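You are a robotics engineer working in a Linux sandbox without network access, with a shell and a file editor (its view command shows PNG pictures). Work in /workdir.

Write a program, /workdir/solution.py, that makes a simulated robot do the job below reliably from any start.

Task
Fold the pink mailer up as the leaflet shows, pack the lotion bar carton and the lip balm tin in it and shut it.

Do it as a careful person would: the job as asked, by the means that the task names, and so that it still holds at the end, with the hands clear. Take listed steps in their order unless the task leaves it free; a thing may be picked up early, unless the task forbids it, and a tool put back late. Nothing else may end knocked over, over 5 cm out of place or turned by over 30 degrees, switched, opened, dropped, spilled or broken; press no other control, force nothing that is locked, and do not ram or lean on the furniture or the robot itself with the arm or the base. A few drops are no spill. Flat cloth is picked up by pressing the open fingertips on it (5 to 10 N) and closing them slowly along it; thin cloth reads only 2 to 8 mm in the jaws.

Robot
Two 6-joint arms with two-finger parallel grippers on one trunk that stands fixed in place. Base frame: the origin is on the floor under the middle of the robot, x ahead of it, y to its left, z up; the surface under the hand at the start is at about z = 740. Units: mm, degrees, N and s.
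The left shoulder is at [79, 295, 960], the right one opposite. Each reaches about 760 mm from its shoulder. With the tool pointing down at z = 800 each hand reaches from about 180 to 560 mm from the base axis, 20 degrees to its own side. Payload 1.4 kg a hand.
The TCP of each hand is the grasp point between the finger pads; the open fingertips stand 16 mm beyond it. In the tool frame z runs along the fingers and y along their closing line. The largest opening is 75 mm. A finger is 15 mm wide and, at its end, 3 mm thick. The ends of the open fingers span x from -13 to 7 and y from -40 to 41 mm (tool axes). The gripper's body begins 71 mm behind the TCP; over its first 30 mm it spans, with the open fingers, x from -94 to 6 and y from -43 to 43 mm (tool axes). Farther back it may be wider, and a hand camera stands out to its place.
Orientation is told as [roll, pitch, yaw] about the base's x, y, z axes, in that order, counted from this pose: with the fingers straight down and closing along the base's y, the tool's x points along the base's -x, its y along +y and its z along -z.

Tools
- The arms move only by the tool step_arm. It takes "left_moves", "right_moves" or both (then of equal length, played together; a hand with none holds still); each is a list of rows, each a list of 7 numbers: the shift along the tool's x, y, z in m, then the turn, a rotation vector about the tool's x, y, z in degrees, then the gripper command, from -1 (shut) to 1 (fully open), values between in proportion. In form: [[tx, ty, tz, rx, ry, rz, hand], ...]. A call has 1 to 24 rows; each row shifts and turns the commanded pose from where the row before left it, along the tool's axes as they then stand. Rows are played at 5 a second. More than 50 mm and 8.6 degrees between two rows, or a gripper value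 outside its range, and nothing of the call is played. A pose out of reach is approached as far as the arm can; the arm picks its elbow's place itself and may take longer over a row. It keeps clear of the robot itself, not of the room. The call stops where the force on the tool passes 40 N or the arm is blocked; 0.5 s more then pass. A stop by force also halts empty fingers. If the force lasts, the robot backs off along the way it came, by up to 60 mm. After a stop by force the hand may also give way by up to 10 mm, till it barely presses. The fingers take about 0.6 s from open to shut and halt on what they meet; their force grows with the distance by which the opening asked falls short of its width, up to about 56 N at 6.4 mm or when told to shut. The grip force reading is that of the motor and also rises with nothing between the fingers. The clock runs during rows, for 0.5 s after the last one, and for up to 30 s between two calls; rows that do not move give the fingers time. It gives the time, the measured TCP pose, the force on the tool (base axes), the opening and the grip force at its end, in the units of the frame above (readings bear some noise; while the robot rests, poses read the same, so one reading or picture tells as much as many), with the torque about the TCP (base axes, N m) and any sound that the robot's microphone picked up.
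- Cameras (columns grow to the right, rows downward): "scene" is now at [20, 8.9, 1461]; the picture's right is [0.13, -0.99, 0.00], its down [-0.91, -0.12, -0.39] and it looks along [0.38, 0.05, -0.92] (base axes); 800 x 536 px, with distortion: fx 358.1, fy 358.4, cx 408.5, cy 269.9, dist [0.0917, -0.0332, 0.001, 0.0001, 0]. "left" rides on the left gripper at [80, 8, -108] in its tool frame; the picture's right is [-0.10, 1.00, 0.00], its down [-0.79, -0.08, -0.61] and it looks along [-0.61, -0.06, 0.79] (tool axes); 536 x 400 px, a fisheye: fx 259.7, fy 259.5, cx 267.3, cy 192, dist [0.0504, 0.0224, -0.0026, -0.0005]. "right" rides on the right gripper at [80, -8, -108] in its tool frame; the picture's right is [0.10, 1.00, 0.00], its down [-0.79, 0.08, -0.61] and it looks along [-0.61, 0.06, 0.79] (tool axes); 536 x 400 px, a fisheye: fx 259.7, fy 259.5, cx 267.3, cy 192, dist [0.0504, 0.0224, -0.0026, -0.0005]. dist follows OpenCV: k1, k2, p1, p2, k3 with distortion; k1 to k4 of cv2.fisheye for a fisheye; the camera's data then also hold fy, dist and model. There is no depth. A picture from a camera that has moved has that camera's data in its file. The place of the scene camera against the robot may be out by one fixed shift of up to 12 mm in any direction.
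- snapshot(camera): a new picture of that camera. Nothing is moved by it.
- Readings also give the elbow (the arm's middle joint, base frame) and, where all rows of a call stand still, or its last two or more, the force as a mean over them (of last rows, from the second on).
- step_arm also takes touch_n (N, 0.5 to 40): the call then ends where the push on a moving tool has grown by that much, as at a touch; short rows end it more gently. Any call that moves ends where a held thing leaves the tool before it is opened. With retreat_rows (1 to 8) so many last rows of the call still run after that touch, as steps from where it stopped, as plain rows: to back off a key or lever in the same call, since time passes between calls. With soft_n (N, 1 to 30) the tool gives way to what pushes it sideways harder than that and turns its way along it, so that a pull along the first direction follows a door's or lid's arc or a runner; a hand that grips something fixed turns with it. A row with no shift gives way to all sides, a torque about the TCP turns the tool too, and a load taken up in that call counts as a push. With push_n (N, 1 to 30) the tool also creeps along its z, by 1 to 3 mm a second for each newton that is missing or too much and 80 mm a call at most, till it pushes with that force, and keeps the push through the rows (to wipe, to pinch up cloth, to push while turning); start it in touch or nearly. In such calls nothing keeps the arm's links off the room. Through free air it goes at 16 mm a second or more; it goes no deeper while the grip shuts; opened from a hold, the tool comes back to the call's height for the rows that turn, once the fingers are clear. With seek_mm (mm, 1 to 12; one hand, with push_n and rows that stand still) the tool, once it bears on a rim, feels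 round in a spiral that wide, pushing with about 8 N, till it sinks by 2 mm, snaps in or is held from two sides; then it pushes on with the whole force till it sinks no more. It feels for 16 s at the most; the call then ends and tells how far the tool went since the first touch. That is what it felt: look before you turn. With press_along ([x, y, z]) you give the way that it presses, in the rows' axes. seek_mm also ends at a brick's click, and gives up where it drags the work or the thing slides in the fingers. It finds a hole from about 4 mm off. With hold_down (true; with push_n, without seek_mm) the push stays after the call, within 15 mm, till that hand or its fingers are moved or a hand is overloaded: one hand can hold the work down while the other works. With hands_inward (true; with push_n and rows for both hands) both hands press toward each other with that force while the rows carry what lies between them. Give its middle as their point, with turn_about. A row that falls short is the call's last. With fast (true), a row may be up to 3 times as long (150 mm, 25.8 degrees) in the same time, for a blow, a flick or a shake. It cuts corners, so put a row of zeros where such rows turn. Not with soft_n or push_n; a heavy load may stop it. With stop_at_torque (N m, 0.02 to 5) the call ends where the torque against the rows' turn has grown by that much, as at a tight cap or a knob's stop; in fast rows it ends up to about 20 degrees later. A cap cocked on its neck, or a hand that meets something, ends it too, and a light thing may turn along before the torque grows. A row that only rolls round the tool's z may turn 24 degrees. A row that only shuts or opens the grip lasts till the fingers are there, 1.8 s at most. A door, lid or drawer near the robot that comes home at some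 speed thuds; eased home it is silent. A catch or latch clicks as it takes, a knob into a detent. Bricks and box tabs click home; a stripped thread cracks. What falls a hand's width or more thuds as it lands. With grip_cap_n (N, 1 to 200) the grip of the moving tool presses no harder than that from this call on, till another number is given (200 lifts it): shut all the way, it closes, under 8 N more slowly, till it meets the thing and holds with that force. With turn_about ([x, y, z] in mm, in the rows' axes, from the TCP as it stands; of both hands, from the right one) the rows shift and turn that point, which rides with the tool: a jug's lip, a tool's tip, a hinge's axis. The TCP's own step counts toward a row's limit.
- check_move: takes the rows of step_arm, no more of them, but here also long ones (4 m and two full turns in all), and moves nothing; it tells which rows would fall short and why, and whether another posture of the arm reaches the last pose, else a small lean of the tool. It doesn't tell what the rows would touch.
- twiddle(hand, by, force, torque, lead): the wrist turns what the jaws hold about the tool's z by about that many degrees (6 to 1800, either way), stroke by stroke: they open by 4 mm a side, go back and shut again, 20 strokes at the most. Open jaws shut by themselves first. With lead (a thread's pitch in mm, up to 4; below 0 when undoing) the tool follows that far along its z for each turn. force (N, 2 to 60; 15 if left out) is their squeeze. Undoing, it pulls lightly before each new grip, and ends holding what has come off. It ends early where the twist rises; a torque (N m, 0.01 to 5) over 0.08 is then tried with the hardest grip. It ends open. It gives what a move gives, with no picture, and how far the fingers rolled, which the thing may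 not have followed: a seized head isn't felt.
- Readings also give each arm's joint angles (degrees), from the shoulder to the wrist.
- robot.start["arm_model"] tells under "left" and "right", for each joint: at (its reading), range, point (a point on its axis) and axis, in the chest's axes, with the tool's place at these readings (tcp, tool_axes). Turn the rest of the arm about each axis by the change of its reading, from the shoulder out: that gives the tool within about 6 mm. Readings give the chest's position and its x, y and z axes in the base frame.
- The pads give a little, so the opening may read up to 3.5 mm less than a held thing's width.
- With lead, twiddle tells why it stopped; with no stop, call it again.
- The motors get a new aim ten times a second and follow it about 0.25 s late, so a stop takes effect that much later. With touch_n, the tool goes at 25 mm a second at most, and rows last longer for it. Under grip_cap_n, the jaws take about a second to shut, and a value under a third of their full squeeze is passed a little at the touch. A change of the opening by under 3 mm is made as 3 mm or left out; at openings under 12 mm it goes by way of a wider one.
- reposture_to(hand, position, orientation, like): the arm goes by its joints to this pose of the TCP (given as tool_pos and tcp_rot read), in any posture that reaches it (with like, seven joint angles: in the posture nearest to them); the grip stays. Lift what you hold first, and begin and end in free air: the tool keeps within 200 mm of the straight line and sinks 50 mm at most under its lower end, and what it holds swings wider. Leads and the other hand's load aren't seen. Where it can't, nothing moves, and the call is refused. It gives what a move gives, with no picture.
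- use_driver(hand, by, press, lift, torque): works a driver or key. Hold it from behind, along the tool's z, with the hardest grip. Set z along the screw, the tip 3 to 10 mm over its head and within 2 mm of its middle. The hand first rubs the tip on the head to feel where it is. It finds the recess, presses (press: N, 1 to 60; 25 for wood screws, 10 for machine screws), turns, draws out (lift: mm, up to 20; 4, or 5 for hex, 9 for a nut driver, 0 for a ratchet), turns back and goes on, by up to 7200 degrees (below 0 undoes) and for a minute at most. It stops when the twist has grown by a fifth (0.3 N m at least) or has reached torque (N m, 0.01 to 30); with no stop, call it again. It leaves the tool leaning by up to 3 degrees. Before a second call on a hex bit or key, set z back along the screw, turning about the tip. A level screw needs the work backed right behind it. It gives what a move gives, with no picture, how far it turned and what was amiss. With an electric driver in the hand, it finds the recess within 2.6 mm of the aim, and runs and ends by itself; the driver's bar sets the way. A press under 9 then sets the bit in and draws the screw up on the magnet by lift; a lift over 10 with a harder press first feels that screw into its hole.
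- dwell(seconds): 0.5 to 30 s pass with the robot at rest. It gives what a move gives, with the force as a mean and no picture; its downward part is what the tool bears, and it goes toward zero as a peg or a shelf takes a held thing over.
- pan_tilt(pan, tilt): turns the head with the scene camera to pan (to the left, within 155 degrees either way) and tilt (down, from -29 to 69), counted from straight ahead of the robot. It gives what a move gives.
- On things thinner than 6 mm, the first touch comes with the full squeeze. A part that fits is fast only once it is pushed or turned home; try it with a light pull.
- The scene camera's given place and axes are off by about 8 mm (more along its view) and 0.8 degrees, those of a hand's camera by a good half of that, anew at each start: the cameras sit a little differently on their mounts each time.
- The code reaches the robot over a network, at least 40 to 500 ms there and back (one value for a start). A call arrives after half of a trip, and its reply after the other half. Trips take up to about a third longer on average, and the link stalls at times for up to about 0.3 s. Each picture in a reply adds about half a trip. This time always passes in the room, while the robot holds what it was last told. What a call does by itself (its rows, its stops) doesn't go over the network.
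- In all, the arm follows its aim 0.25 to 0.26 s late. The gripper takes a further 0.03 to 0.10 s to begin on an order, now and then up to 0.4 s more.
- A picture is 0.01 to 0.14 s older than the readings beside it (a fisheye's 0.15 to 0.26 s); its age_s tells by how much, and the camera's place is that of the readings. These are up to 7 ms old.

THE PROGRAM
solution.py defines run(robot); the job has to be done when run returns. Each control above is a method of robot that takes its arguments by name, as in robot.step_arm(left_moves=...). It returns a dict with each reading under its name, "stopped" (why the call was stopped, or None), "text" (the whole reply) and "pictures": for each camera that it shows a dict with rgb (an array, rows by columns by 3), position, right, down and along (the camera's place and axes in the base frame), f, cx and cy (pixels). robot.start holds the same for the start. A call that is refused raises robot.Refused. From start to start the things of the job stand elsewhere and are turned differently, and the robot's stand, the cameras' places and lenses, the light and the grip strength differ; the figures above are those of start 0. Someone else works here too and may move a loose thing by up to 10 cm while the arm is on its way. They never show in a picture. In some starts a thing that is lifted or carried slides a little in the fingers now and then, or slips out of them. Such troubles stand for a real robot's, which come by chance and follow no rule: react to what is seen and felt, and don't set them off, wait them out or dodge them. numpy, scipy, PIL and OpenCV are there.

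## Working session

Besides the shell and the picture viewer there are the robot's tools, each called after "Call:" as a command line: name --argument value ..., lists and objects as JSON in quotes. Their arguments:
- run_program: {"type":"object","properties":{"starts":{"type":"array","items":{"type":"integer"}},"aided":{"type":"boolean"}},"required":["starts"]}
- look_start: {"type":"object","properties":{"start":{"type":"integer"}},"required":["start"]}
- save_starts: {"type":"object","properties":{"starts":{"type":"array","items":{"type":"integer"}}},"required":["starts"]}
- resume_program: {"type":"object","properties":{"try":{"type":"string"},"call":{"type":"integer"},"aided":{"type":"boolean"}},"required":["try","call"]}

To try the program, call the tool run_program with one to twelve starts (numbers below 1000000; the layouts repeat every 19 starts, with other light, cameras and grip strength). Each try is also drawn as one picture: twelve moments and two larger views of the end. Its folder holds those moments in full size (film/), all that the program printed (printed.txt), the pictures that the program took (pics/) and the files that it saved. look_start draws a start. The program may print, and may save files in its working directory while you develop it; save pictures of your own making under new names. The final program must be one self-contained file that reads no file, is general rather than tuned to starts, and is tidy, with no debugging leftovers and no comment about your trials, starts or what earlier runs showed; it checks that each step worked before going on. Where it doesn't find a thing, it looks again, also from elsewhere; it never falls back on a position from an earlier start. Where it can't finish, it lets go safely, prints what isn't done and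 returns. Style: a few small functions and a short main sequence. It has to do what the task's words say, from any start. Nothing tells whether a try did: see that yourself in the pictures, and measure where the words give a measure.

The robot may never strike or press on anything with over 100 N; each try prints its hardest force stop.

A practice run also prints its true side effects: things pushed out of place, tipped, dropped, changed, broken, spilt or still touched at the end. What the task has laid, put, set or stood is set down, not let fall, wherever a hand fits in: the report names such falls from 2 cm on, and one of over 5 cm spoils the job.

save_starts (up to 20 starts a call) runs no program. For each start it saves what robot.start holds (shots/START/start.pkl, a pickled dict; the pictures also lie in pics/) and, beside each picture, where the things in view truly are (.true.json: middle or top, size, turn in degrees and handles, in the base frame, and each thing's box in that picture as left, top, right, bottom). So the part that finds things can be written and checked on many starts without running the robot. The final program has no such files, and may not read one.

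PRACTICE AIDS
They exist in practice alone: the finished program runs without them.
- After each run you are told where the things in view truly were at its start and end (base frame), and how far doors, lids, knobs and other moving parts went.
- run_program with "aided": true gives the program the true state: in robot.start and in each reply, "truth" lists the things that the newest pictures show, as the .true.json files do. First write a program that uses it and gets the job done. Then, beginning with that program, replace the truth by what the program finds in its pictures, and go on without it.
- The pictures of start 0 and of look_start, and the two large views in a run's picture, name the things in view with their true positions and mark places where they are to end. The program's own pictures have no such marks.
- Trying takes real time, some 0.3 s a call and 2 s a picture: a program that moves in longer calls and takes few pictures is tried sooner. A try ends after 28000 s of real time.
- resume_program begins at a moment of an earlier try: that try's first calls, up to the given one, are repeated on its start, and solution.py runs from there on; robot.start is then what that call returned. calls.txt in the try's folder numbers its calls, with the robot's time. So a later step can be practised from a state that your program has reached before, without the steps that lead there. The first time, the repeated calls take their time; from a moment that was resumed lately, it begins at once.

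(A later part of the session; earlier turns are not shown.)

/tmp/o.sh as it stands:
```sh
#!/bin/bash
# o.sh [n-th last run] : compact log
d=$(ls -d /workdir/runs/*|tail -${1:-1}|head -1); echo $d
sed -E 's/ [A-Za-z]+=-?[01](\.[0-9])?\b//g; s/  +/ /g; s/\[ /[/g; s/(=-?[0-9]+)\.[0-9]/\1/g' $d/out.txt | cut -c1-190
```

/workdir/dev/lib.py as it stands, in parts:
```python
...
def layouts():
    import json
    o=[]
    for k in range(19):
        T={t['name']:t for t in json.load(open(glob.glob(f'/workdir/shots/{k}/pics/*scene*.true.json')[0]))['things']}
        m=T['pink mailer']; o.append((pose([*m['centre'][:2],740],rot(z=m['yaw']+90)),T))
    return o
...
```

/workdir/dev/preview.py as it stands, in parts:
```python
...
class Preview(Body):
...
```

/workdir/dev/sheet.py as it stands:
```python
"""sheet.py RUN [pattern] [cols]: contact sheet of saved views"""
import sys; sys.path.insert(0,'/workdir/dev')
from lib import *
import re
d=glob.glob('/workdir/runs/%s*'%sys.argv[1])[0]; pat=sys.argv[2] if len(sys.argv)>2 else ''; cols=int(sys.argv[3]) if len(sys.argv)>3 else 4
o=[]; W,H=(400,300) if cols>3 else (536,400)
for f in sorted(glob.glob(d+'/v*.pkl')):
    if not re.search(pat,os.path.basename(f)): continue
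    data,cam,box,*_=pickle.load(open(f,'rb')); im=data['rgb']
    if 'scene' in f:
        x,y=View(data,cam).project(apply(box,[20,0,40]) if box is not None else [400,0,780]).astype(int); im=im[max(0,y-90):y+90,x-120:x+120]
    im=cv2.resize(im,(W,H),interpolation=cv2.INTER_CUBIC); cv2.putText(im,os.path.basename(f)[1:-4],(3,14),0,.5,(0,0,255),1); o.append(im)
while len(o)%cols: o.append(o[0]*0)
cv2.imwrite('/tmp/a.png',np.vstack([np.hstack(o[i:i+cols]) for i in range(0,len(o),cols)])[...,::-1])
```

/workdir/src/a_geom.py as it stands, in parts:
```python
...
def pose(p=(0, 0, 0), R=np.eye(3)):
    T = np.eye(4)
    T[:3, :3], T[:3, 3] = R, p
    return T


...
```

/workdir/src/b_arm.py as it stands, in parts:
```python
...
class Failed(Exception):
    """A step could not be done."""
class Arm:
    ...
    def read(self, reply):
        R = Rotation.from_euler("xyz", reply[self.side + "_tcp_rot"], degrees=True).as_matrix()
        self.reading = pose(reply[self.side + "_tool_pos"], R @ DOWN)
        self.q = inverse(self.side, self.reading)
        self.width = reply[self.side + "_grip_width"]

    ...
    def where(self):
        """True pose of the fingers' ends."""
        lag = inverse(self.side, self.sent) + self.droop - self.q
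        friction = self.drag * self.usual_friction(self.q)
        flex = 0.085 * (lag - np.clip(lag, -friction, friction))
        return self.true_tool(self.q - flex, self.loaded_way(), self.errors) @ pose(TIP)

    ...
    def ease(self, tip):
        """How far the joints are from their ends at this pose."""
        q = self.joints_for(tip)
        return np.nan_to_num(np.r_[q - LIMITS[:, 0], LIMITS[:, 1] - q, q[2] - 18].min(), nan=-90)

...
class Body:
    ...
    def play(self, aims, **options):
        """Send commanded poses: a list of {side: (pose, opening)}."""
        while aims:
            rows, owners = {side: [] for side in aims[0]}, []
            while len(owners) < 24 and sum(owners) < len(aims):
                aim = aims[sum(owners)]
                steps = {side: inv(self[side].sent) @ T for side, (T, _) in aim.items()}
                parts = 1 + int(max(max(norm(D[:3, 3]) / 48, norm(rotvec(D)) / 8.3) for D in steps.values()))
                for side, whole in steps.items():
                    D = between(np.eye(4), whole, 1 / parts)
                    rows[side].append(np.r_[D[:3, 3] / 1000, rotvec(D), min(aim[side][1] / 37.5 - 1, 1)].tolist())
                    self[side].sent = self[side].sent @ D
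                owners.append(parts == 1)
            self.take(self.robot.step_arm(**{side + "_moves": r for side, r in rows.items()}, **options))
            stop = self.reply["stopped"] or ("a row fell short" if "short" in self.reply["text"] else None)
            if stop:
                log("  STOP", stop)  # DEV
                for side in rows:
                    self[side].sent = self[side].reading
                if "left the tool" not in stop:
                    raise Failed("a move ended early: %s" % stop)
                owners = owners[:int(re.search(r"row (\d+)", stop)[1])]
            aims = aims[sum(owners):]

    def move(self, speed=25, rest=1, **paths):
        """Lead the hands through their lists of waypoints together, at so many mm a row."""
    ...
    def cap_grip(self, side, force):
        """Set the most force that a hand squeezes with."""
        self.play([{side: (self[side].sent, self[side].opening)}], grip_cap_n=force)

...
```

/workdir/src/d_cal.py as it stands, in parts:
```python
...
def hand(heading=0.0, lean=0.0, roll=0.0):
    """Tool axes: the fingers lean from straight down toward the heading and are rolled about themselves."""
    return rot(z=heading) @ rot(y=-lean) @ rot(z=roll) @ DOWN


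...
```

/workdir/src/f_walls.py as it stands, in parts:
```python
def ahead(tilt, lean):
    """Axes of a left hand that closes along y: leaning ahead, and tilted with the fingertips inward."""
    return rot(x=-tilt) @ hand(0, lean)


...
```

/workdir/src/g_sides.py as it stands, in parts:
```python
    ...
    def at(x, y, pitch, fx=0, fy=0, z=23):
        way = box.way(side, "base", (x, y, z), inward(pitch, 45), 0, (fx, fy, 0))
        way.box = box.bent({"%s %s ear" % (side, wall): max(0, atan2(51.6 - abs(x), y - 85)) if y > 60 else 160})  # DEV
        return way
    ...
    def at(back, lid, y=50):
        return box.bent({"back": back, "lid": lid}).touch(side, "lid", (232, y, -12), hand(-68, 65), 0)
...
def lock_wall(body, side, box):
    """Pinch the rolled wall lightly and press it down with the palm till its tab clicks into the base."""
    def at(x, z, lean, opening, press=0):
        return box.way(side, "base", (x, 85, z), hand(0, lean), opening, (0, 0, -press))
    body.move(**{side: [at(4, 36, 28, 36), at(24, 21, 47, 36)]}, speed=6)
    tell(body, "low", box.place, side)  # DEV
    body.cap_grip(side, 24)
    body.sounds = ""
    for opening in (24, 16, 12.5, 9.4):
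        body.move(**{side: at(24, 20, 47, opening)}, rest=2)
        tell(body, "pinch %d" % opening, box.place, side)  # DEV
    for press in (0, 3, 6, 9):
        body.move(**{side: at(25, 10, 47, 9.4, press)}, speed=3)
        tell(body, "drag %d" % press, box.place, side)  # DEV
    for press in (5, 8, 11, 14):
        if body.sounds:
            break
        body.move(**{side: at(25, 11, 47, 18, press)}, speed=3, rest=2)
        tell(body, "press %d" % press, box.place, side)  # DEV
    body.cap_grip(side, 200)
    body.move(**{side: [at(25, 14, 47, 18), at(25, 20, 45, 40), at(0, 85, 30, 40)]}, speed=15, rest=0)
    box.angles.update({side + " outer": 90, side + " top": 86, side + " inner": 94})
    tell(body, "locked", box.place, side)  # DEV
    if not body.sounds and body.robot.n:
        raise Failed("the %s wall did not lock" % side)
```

```bash
/tmp/o.sh | sed -E 's/([0-9])\.[0-9]/\1/g; s/ [LR][fb]e=-?[0-9]+//g; s/ lid=-1.//'
```

```text
/workdir/runs/067_start7
go F=87 B=87 Ro=88 Rt=98 Ri=57 [441, 6, 741] -90 0
low r [21 -76 24] err [-2 8 1] w 36 F=87 B=87 Ro=88 Rt=97 Ri=52 441 6 741 -90 0
pinch 24 r [23 -80 24] err [-0 4 3] w 22 F=87 B=87 Ro=89 Rt=95 Ri=66 441 6 741 -90 0
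pinch 16 r [22 -78 24] err [-1 6 3] w 20 F=87 B=87 Ro=90 Rt=86 Ri=76 441 6 741 -90 0
pinch 12 r [22 -78 24] err [-1 6 3] w 20 F=87 B=87 Ro=90 Rt=86 Ri=77 441 6 741 -90 0
pinch 9 r [22 -78 24] err [-1 6 3] w 20 F=87 B=87 Ro=90 Rt=86 Ri=77 441 6 741 -90 0
drag 0 r [26 -83 24] err [1 1 13] w 10 F=87 B=87 Ro=90 Rt=68 Ri=108 443 6 741 -89 0
 TEXT heard: click
 STOP stopped in row 2 (right hand): the held thing left the tool; the commanded pose is now the measured one
drag 3 r [28. -85 20] err [3. -0 9. ] w 8 F=87 B=87 Ro=90 Rt=80 Ri=100 443 6 741 -89 0
drag 6 r [28 -84. 21] err [3 1. 9] w 8 F=87 B=87 Ro=90 Rt=80 Ri=100 443 6 742 -89 0
drag 9 r [28 -83 22] err [3 1 10] w 8 F=87 B=87 Ro=90 Rt=80 Ri=100 443 7 742 -89 0
locked r [5 -80 86] err [5 4 0. ] w 39 F=87 B=88 Ro=89 Rt=92 Ri=86 443 6 742 -90 1
rightwall Ro=89 Rt=92 Ri=86 F=88 [460, -9, 741] -88 0
MARK rightwall call 219 t 414
F held r [-49 -61 33] err [3 -3 3] w 2 F=88 B=89 Ro=89 Rt=92 Ri=86 461 -9 743 -88 2
leftheld F=88 B=89 Ro=89 Rt=92 Ri=86 [461, -9, 743] -88 2
MARK leftheld call 229 t 427
lifted r [-53 -61 35] err [-0 0 0] w 2 F=88 B=89 Ro=89 Rt=92 Ri=86 462 -10 753 -89 7
under l [20 171 64] err [24 -28 42] w 0 F=88 B=89 Ro=89 Rt=92 Ri=86 461 -10 753 -88 7
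lowered l [23 171 66] err [27 -29 45. ] w 0 r [-49 -56 33] err [3 1 3] w 2 F=88 B=89 Ro=89 Rt=92 Ri=86 462 -6 743 -88 2
roll ((50, 8, 3), 42, 45, 0, 1) l [16 137 135] err [20 -15 46. ] w 0 F=88 B=89 Ro=89 Rt=92 Ri=86 462 -6 743 -88 2
roll ((90, 55, 10), 25, 0, 50, 1) l [17 69 130] err [21 -17 52. ] w 51 F=88 B=89 Ro=89 Rt=92 Ri=86 462 -6 743 -88 2
roll ((90, 90, 15), 16, 0, 34, 5) l [11 78 95] err [15 -5 35] w 35 F=88 B=89 Ro=89 Rt=92 Ri=86 462 -6 743 -88 2
roll ((90, 90, 65), 27, 0, 22, 3) l [15. 82 80] err [19. 2. 42] w 20 F=88 B=89 Ro=89 Rt=92 Ri=86 462 -6 743 -88 2
leftrolled F=88 B=89 Ro=89 Rt=92 Ri=86 [462, -6, 743] -88 2
MARK leftrolled call 239 t 452
low l [51 63 82] err [27 -21 60] w 36 F=88 B=89 Ro=89 Rt=92 Ri=86 462 -6 743 -88 2
pinch 24 l [51 64 78] err [27 -20 56] w 24 F=88 B=89 Ro=89 Rt=92 Ri=86 462 -6 743 -88 1
pinch 16 l [51 64 78] err [27 -20 56] w 15 F=88 B=89 Ro=89 Rt=92 Ri=86 462 -6 743 -88 1
pinch 12 l [51 64 78] err [27 -20 56] w 12 F=88 B=89 Ro=89 Rt=92 Ri=86 462 -6 743 -88 1
pinch 9 l [51 64 78] err [27 -20 56] w 9 F=88 B=89 Ro=89 Rt=92 Ri=86 462 -6 743 -88 1
drag 0 l [48 66 63] err [23 -18 52. ] w 9 F=87 B=89 Ro=89 Rt=92 Ri=86 463 -6 742 -88 1
drag 3 l [47 67. 58] err [22 -18. 46] w 9 F=87 B=89 Ro=89 Rt=92 Ri=86 463 -6 742 -88 1
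drag 6 l [40 69 43] err [15 -15 31] w 9 F=87 B=89 Ro=89 Rt=92 Ri=86 463 -6 742 -88 1
drag 9 l [30 74 28] err [5 -10 17] w 9 F=87 B=89 Ro=89 Rt=92 Ri=86 463 -6 742 -88 1
press 5 l [31. 74 30] err [6. -10 18] w 18 F=87 B=89 Ro=89 Rt=92 Ri=86 463 -6 742 -88 1
press 8 l [28 75 29] err [3 -9 17] w 18 F=87 B=89 Ro=89 Rt=92 Ri=86 463 -6 742 -88 1
press 11 l [28. 75 29] err [3. -9 16] w 18 F=87 B=89 Ro=89 Rt=92 Ri=86 463 -5 742 -88 1
press 14 l [28 75. 30] err [3 -10. 17] w 18 F=87 B=89 Ro=89 Rt=92 Ri=86 463 -5 742 -88 1
locked l [31 70 143] err [31 -14 56] w 40 F=88 B=88 Ro=89 Rt=92 Ri=86 463 -5 743 -88 1
File "solution.py", line 11, in run | lock_wall(body,s,box) | File "g_sides.py", line 134, in lock_wall | raise Failed("the %s wall did not lock" % side)
lib.Failed: the left wall did not lock
```

```bash
cd /workdir; python - <<'E'
p='src/b_arm.py'; s=open(p).read()
a=s.index('                for side in rows:\n                    self[side].sent = self[side].reading'); b=s.index('            aims = aims[sum(owners):]')
s=s[:a]+'''                aims = [{**{side: (arm.sent, arm.opening) for side, arm in self.arms.items()}, **aim} for aim in aims]
                for arm in self.arms.values():
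                    arm.sent = arm.reading
                if "left the tool" not in stop:
                    for arm in self.arms.values():
                        arm.goal, arm.force = arm.where(), np.zeros(6)
                    raise Failed("a move ended early: %s" % stop)
                owners = owners[:int(re.search(r"row (\\d+)", stop)[1]) - 1]
'''+s[b:]
open(p,'w').write(s)
p='src/g_sides.py'; s=open(p).read()
s=s.replace('''    for opening in (24, 16, 12.5, 9.4):
        body.move(**{side: at(24, 20, 47, opening)}, rest=2)''','''    for opening, x, z in ((24, 24, 19), (17, 22, 24), (12.5, 20, 28), (9.4, 22, 28)):
        body.move(**{side: at(x, z, 47, opening)}, speed=2, rest=2)''')
s=s.replace("body.cap_grip(side, 24)","body.cap_grip(side, 30)")
s=s.replace('''    for press in (0, 3, 6, 9):
''','''    for press in (0, 3, 6, 9):
        if body.sounds:
            break
''')
open(p,'w').write(s)
E
```

```text
(no output)
```

Call:
resume_program --try "066_start7" --call 201 --aided true

```text
start 7: the program ran to its end; ended at 484 s after 51 calls; force stops 0; side effects: none; picture: runs/068_start7/film.png
truly, at the start (base frame, mm): pink mailer middle [451.0, -112.0, 741.0], turned -119.0 degrees; lotion bar carton middle [564.0, 212.0, 749.0], turned -99.0 degrees; pink mailer inside top [454.0, -114.0, 743.0], turned -119.0 degrees; lip balm tin middle [575.0, -368.0, 748.0], turned -84.0 degrees; pink mailer right inner wall middle [360.0, -274.0, 741.0], turned to -0.0 degrees (shut 90.0, open 0.0); pink mailer right wall top middle [376.0, -245.0, 741.0], turned to -0.0 degrees (shut 90.0, open 0.0); pink mailer right outer wall middle [393.0, -216.0, 741.0], turned to -0.0 degrees (shut 90.0, open 0.0); pink mailer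 right back ear middle [469.0, -245.0, 741.0], turned to 0.0 degrees (shut 90.0, open 0.0)
truly, at the end (base frame, mm): pink mailer middle [441.0, 0.0, 741.0], turned -90.0 degrees; lotion bar carton middle [564.0, 212.0, 749.0], turned -99.0 degrees; pink mailer inside top [445.0, 0.0, 743.0], turned -90.0 degrees; lip balm tin middle [575.0, -368.0, 748.0], turned -84.0 degrees; pink mailer right wall top middle [441.0, -85.0, 803.0], turned to 86.3 degrees (shut 90.0, open 0.0); pink mailer right lid wing middle [507.0, -100.0, 851.0], turned to 1.3 degrees (shut 90.0, open 0.0); pink mailer left lid wing middle [509.0, 99.0, 850.0], turned to -0.0 degrees (shut 90.0, open 0.0); pink mailer left wall top middle [442.0, 85.0, 803.0], turned to 81.0 degrees (shut 90.0, open 0.0); pink mailer right front ear middle [412.0, -85.0, 771.0], turned to 89.4 degrees (shut 90.0, open 0.0); pink mailer right outer wall middle [441.0, -89.0, 772.0], turned to 89.5 degrees (shut 90.0, open 0.0); pink mailer right inner wall middle [441.0, -82.0, 773.0], turned to 93.0 degrees (shut 90.0, open 0.0); pink mailer left outer wall middle [442.0, 88.0, 772.0], turned to 89.6 degrees (shut 90.0, open 0.0); pink mailer left front ear middle [413.0, 85.0, 771.0], turned to 89.4 degrees (shut 90.0, open 0.0); pink mailer left inner wall middle [442.0, 81.0, 774.0], turned to 98.2 degrees (shut 90.0, open 0.0); pink mailer lid middle [508.0, -1.0, 850.0], turned to -16.0 degrees (shut 90.0, open 0.0); pink mailer front wall middle [389.0, 0.0, 772.0], turned to 89.1 degrees (shut 90.0, open 0.0)
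truly, parts that move: pink mailer right inner wall turns from 90 (shut) to 0 (open) degrees: -0 at the start, -0 to 109 on the way, 93 at the end; pink mailer right wall top turns from 90 (shut) to 0 (open) degrees: -0 at the start, -0 to 98.1 on the way, 86.3 at the end; pink mailer right outer wall turns from 90 (shut) to 0 (open) degrees: -0 at the start, -0 to 90.2 on the way, 89.5 at the end; pink mailer right back ear turns from 90 (shut) to 0 (open) degrees: 0 at the start, 0 to 0 on the way, 0 at the end; pink mailer right front ear turns from 90 (shut) to 0 (open) degrees: 89.3 at the start, 89.3 to 89.7 on the way, 89.4 at the end; pink mailer left front ear turns from 90 (shut) to 0 (open) degrees: 85.3 at the start, 82.7 to 89.8 on the way, 89.4 at the end; pink mailer front wall turns from 90 (shut) to 0 (open) degrees: 87.4 at the start, 87.4 to 89.1 on the way, 89.1 at the end; pink mailer left back ear turns from 90 (shut) to 0 (open) degrees: 89.1 at the start, 89 to 89.8 on the way, 89.4 at the end
```

```bash
/tmp/o.sh | sed -E 's/([0-9])\.[0-9]/\1/g; s/ [LR][fb]e=-?[0-9]+//g; s/ lid=-1.//; s/ Ro=89 Rt=9. Ri=8.//'
```

```text
/workdir/runs/068_start7
go F=87 B=87 Ro=88 Rt=98 Ri=57 [441, 6, 741] -90 0
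low r [21 -76 24] err [-2 8 1] w 36 F=87 B=87 Ro=88 Rt=97 Ri=52 441 6 741 -90 0
pinch 24 r [23 -79 24] err [-0 5 4] w 23 F=87 B=87 Ro=89 Rt=97 Ri=64 441 6 741 -90 0
pinch 17 r [23 -81 25] err [1 3 0] w 17 F=87 B=87 Ro=89 Rt=79 Ri=89 441 6 741 -90 0
pinch 12 r [22 -84 27] err [2 0 -1] w 13 F=88 B=87 Ro=89 Rt=71 Ri=102 441 6 743 -90 1
 STOP stopped in row 4 (right hand): the held thing left the tool; the commanded pose is now the measured one
pinch 9 r [22 -85 27] err [0 -0 -2] w 9 F=88 B=87 Ro=89 Rt=71 Ri=108 441 5 743 -90 1
 TEXT heard: click
drag 0 r [27 -85 14] err [2 -0 2] w 9 F=87 B=88 Ro=90 Rt=85 Ri=95 442 6 741 -90 0
locked r [4 -83 86] err [4 1 -0] w 39 F=87 B=88 Ro=89 Rt=86 Ri=93 442 6 742 -90 0
rightwall Ro=89 Rt=86 Ri=93 F=88 [441, 6, 741] -90 0
MARK rightwall call 217 t 419
F held r [-51 -59 29] err [1 -1 -0] w 2 F=88 B=88 Ro=89 Rt=86 Ri=93 441 5 743 -90 1
leftheld F=88 B=88 Ro=89 Rt=86 Ri=93 [441, 5, 743] -90 1
MARK leftheld call 225 t 430
lifted r [-53 -64 31] err [-0 -2 -3] w 2 F=88 B=88 Ro=89 Rt=86 Ri=93 441 1 752 -91 6
under l [-8 200 21] err [-4 0 -0] w 0 F=88 B=88 Ro=89 Rt=86 Ri=93 440 1 752 -91 6
lowered l [-7 199 20] err [-3 -0 -0] w 0 r [-51. -61 29] err [2 -3 -0] w 2 F=88 B=88 Lo=10 Lt=5 Li=4 Ro=89 Rt=86 Ri=93 442 3 743 -91 1
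roll ((50, 8, 3), 42, 45, 0, 1) l [-5 155 85] err [-1 2 -3] w 0 F=88 B=88 Lo=46 Lt=8 Li=7 Ro=89 Rt=86 Ri=93 442 3 743 -91 1
roll ((90, 55, 10), 25, 0, 50, 1) l [-1. 79 82] err [3. -7 3] w 49 F=87 B=88 Lo=90 Lt=55 Li=11 Ro=89 Rt=86 Ri=93 442 3 742 -91 0
roll ((90, 90, 15), 16, 0, 34, 5) l [-0 83 64] err [3 -0 4. ] w 35 F=87 B=88 Lo=82 Lt=92 Li=13 Ro=89 Rt=86 Ri=93 442 3 741 -91 0
roll ((90, 90, 65), 27, 0, 22, 3) l [0 83. 60] err [4 2 22. ] w 22 F=87 B=88 Lo=84 Lt=72 Li=56 Ro=89 Rt=86 Ri=93 442 3 741 -91 0
leftrolled F=87 B=88 Lo=89 Lt=98 Li=60 Ro=89 Rt=86 Ri=93 [442, 3, 742] -91 0
MARK leftrolled call 235 t 454
low l [22 78 23] err [-1 -6 1] w 36 F=87 B=88 Lo=88 Lt=97 Li=55 Ro=89 Rt=86 Ri=93 442 3 742 -91 0
pinch 24 l [23 80 24] err [-0 -4 3] w 22 F=87 B=88 Lo=89 Lt=94 Li=67 Ro=89 Rt=86 Ri=93 442 3 741 -91 0
 STOP stopped in row 5 (left hand): the held thing left the tool; the commanded pose is now the measured one
pinch 17 l [23. 85 25] err [1. 0 -0] w 17 F=87 B=88 Lo=89 Lt=71 Li=103 Ro=89 Rt=86 Ri=93 442 3 741 -91 0
pinch 12 l [21 84 28. ] err [1 -0 -1] w 14 F=88 B=88 Lo=89 Lt=71 Li=103 Ro=89 Rt=86 Ri=93 442 3 742 -91 0
 STOP stopped in row 3 (left hand): the held thing left the tool; the commanded pose is now the measured one
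pinch 9 l [22 85 28] err [0 0 -1] w 9 F=87 B=88 Lo=90 Lt=69 Li=110 Ro=89 Rt=86 Ri=93 442 3 742 -91 0
drag 0 l [25 84 16] err [0 -0 5] w 9 F=87 B=88 Lo=90 Lt=70 Li=110 Ro=89 Rt=86 Ri=93 442 3 741 -91 0
 TEXT heard: click
drag 3 l [27 84 14] err [2 -0 3] w 9 F=87 B=88 Lo=89 Lt=80 Li=99 Ro=89 Rt=86 Ri=93 442 2 741 -91 0
locked l [7 82 86. ] err [7 -2 -0] w 40 F=88 B=89 Lo=89 Lt=81 Li=98 Ro=89 Rt=86 Ri=93 442 3 742 -91 1
leftwall F=89 Lo=89 Lt=81 Li=98 Ro=89 Rt=86 Ri=93 [441, 0, 741] -90 0
MARK leftwall call 252 t 483
```

```bash
cd /workdir; python dev/sheet.py 068 leftwall 3; ls runs/068_start7/film | tail -4; python -c "
import cv2,numpy as np,glob
a=cv2.imread('/tmp/a.png');f=cv2.imread('runs/068_start7/film.png');print(f.shape);h=f.shape[0];p=f[int(h*.6):];p=cv2.resize(p,(a.shape[1],int(p.shape[0]*a.shape[1]/p.shape[1])));cv2.imwrite('/tmp/a.png',np.vstack([a,p]))"
```

```text
08_483s.png
09_483s.png
10_484s.png
11_484s.png
(1000, 1280, 3)
```

View /tmp/a.png

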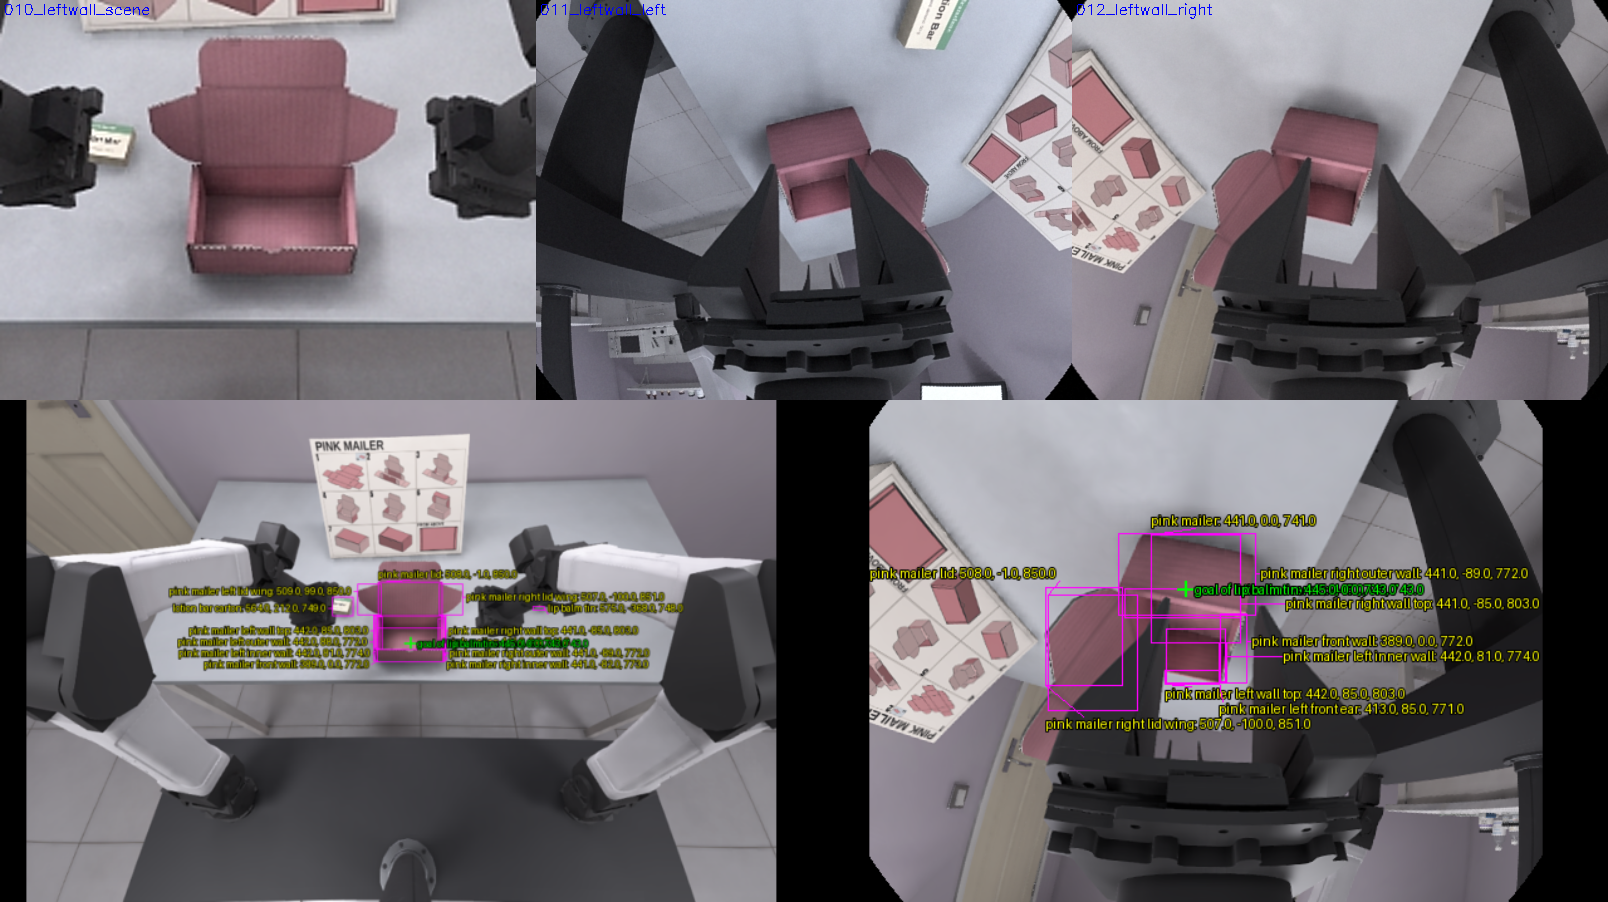

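```bash
cd /workdir; cat > /tmp/r.py <<'E'
import sys; sys.path.insert(0,'/workdir/dev')
from preview import *
b=Preview()
for k,(M,T) in enumerate(layouts()):
    c,t=T['lotion bar carton'],T['lip balm tin']
    if k==0: print(c,t,sep='\n')
    o=[[int(b['left'].ease(pose([*c['centre'][:2],747],rot(z=c['yaw'])@ahead(-tilt,lean)))) for lean in (15,25,32)] for tilt in (0,6)]
    print(k,c['centre'][:2],c['yaw'],o,t['centre'][:2],int(b['right'].ease(pose([*t['centre'][:2],747],hand(0,25)))))
E
python /tmp/r.py
```

```text
{'name': 'lotion bar carton', 'centre': [354.0, 320.0, 749.0], 'size': [78.0, 48.0, 19.0], 'yaw': -67.0, 'tilt': 0, 'foot_top_z': [740.0, 759.0], 'box': [261, 220, 303, 251]}
{'name': 'lip balm tin', 'centre': [362.0, -288.0, 748.0], 'size': [47.0, 47.0, 17.0], 'yaw': -95.0, 'tilt': 0, 'foot_top_z': [740.0, 757.0], 'box': [553, 253, 579, 276]}
0 [354.0, 320.0] -67.0 [[44, 41, 37], [38, 35, 34]] [362.0, -288.0] 31
1 [462.0, 233.0] -62.0 [[57, 63, 60], [66, 60, 55]] [494.0, -371.0] 68
2 [415.0, 339.0] -85.0 [[26, 20, 15], [26, 19, 15]] [442.0, -291.0] 51
3 [511.0, 355.0] -98.0 [[12, 7, 2], [11, 5, 1]] [510.0, -287.0] 71
4 [462.0, 334.0] -61.0 [[52, 49, 47], [53, 49, 47]] [483.0, -285.0] 63
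5 [542.0, 263.0] -123.0 [[-1, -6, -90], [-3, -8, -13]] [557.0, -346.0] 68
6 [503.0, 255.0] -74.0 [[47, 47, 45], [50, 47, 45]] [514.0, -352.0] 73
7 [564.0, 212.0] -99.0 [[23, 21, 18], [28, 24, 21]] [575.0, -368.0] 60
8 [591.0, 256.0] -73.0 [[17, 30, 36], [38, 46, 46]] [595.0, -347.0] 53
9 [458.0, 422.0] -90.0 [[10, 4, 0], [9, 3, -1]] [448.0, -248.0] 54
10 [431.0, 224.0] -102.0 [[27, 21, 17], [27, 21, 16]] [450.0, -359.0] 55
11 [417.0, 217.0] -107.0 [[23, 17, 13], [23, 17, 12]] [409.0, -377.0] 45
12 [442.0, 267.0] -100.0 [[22, 16, 12], [22, 16, 11]] [446.0, -362.0] 54
13 [469.0, 363.0] -80.0 [[28, 23, 20], [28, 23, 19]] [492.0, -287.0] 65
14 [443.0, 299.0] -100.0 [[17, 11, 6], [16, 10, 5]] [470.0, -336.0] 59
15 [438.0, 383.0] -123.0 [[-18, -23, -27], [-21, -27, -31]] [441.0, -247.0] 52
16 [459.0, 332.0] -81.0 [[32, 27, 23], [32, 27, 23]] [450.0, -263.0] 54
17 [500.0, 229.0] -60.0 [[52, 63, 61], [60, 66, 65]] [487.0, -373.0] 66
18 [443.0, 364.0] -81.0 [[27, 21, 17], [27, 21, 16]] [447.0, -297.0] 53
```

```bash
cd /workdir; ls; wc -l src/*.py dev/*.py solution.py; cat solution.py; cat /tmp/o.sh
```

```text
dev
pics
runs
shots
solution.py
src
start0
   98 src/a_geom.py
  209 src/b_arm.py
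   61 src/c2_box.py
  152 src/c_view.py
   83 src/d_cal.py
   45 src/e_fold.py
  163 src/f_walls.py
  136 src/g_sides.py
   34 dev/bot0.py
   30 dev/cal0.py
   27 dev/exp_crease.py
   19 dev/fr0.py
   66 dev/kin.py
  123 dev/lib.py
  117 dev/preview.py
   14 dev/sheet.py
    9 dev/state.py
   24 dev/tips0.py
   39 dev/vis0.py
   12 solution.py
 1461 total
import sys; sys.path.insert(0,'/workdir/dev')
from lib import *
@quiet
def run(robot):
    body,(box,S)=again(robot,'rightrolled'); O=OTHER[S]; shot(body,'go')
    for s in (S,O):
        o=OTHER[s]
        if s==O:
            take_front(body,o,box); see(body,box,s+'held',s,s)
            roll_wall(body,s,box); see(body,box,s+'rolled',s,s,o)
        lock_wall(body,s,box)
        body.move(**{s:stand_by(s,box)}); release_front(body,o,box); see(body,box,s+'wall',s,s,o)
#!/bin/bash
# o.sh [n-th last run] : compact log
d=$(ls -d /workdir/runs/*|tail -${1:-1}|head -1); echo $d
sed -E 's/ [A-Za-z]+=-?[01](\.[0-9])?\b//g; s/  +/ /g; s/\[ /[/g; s/(=-?[0-9]+)\.[0-9]/\1/g' $d/out.txt | cut -c1-190
```

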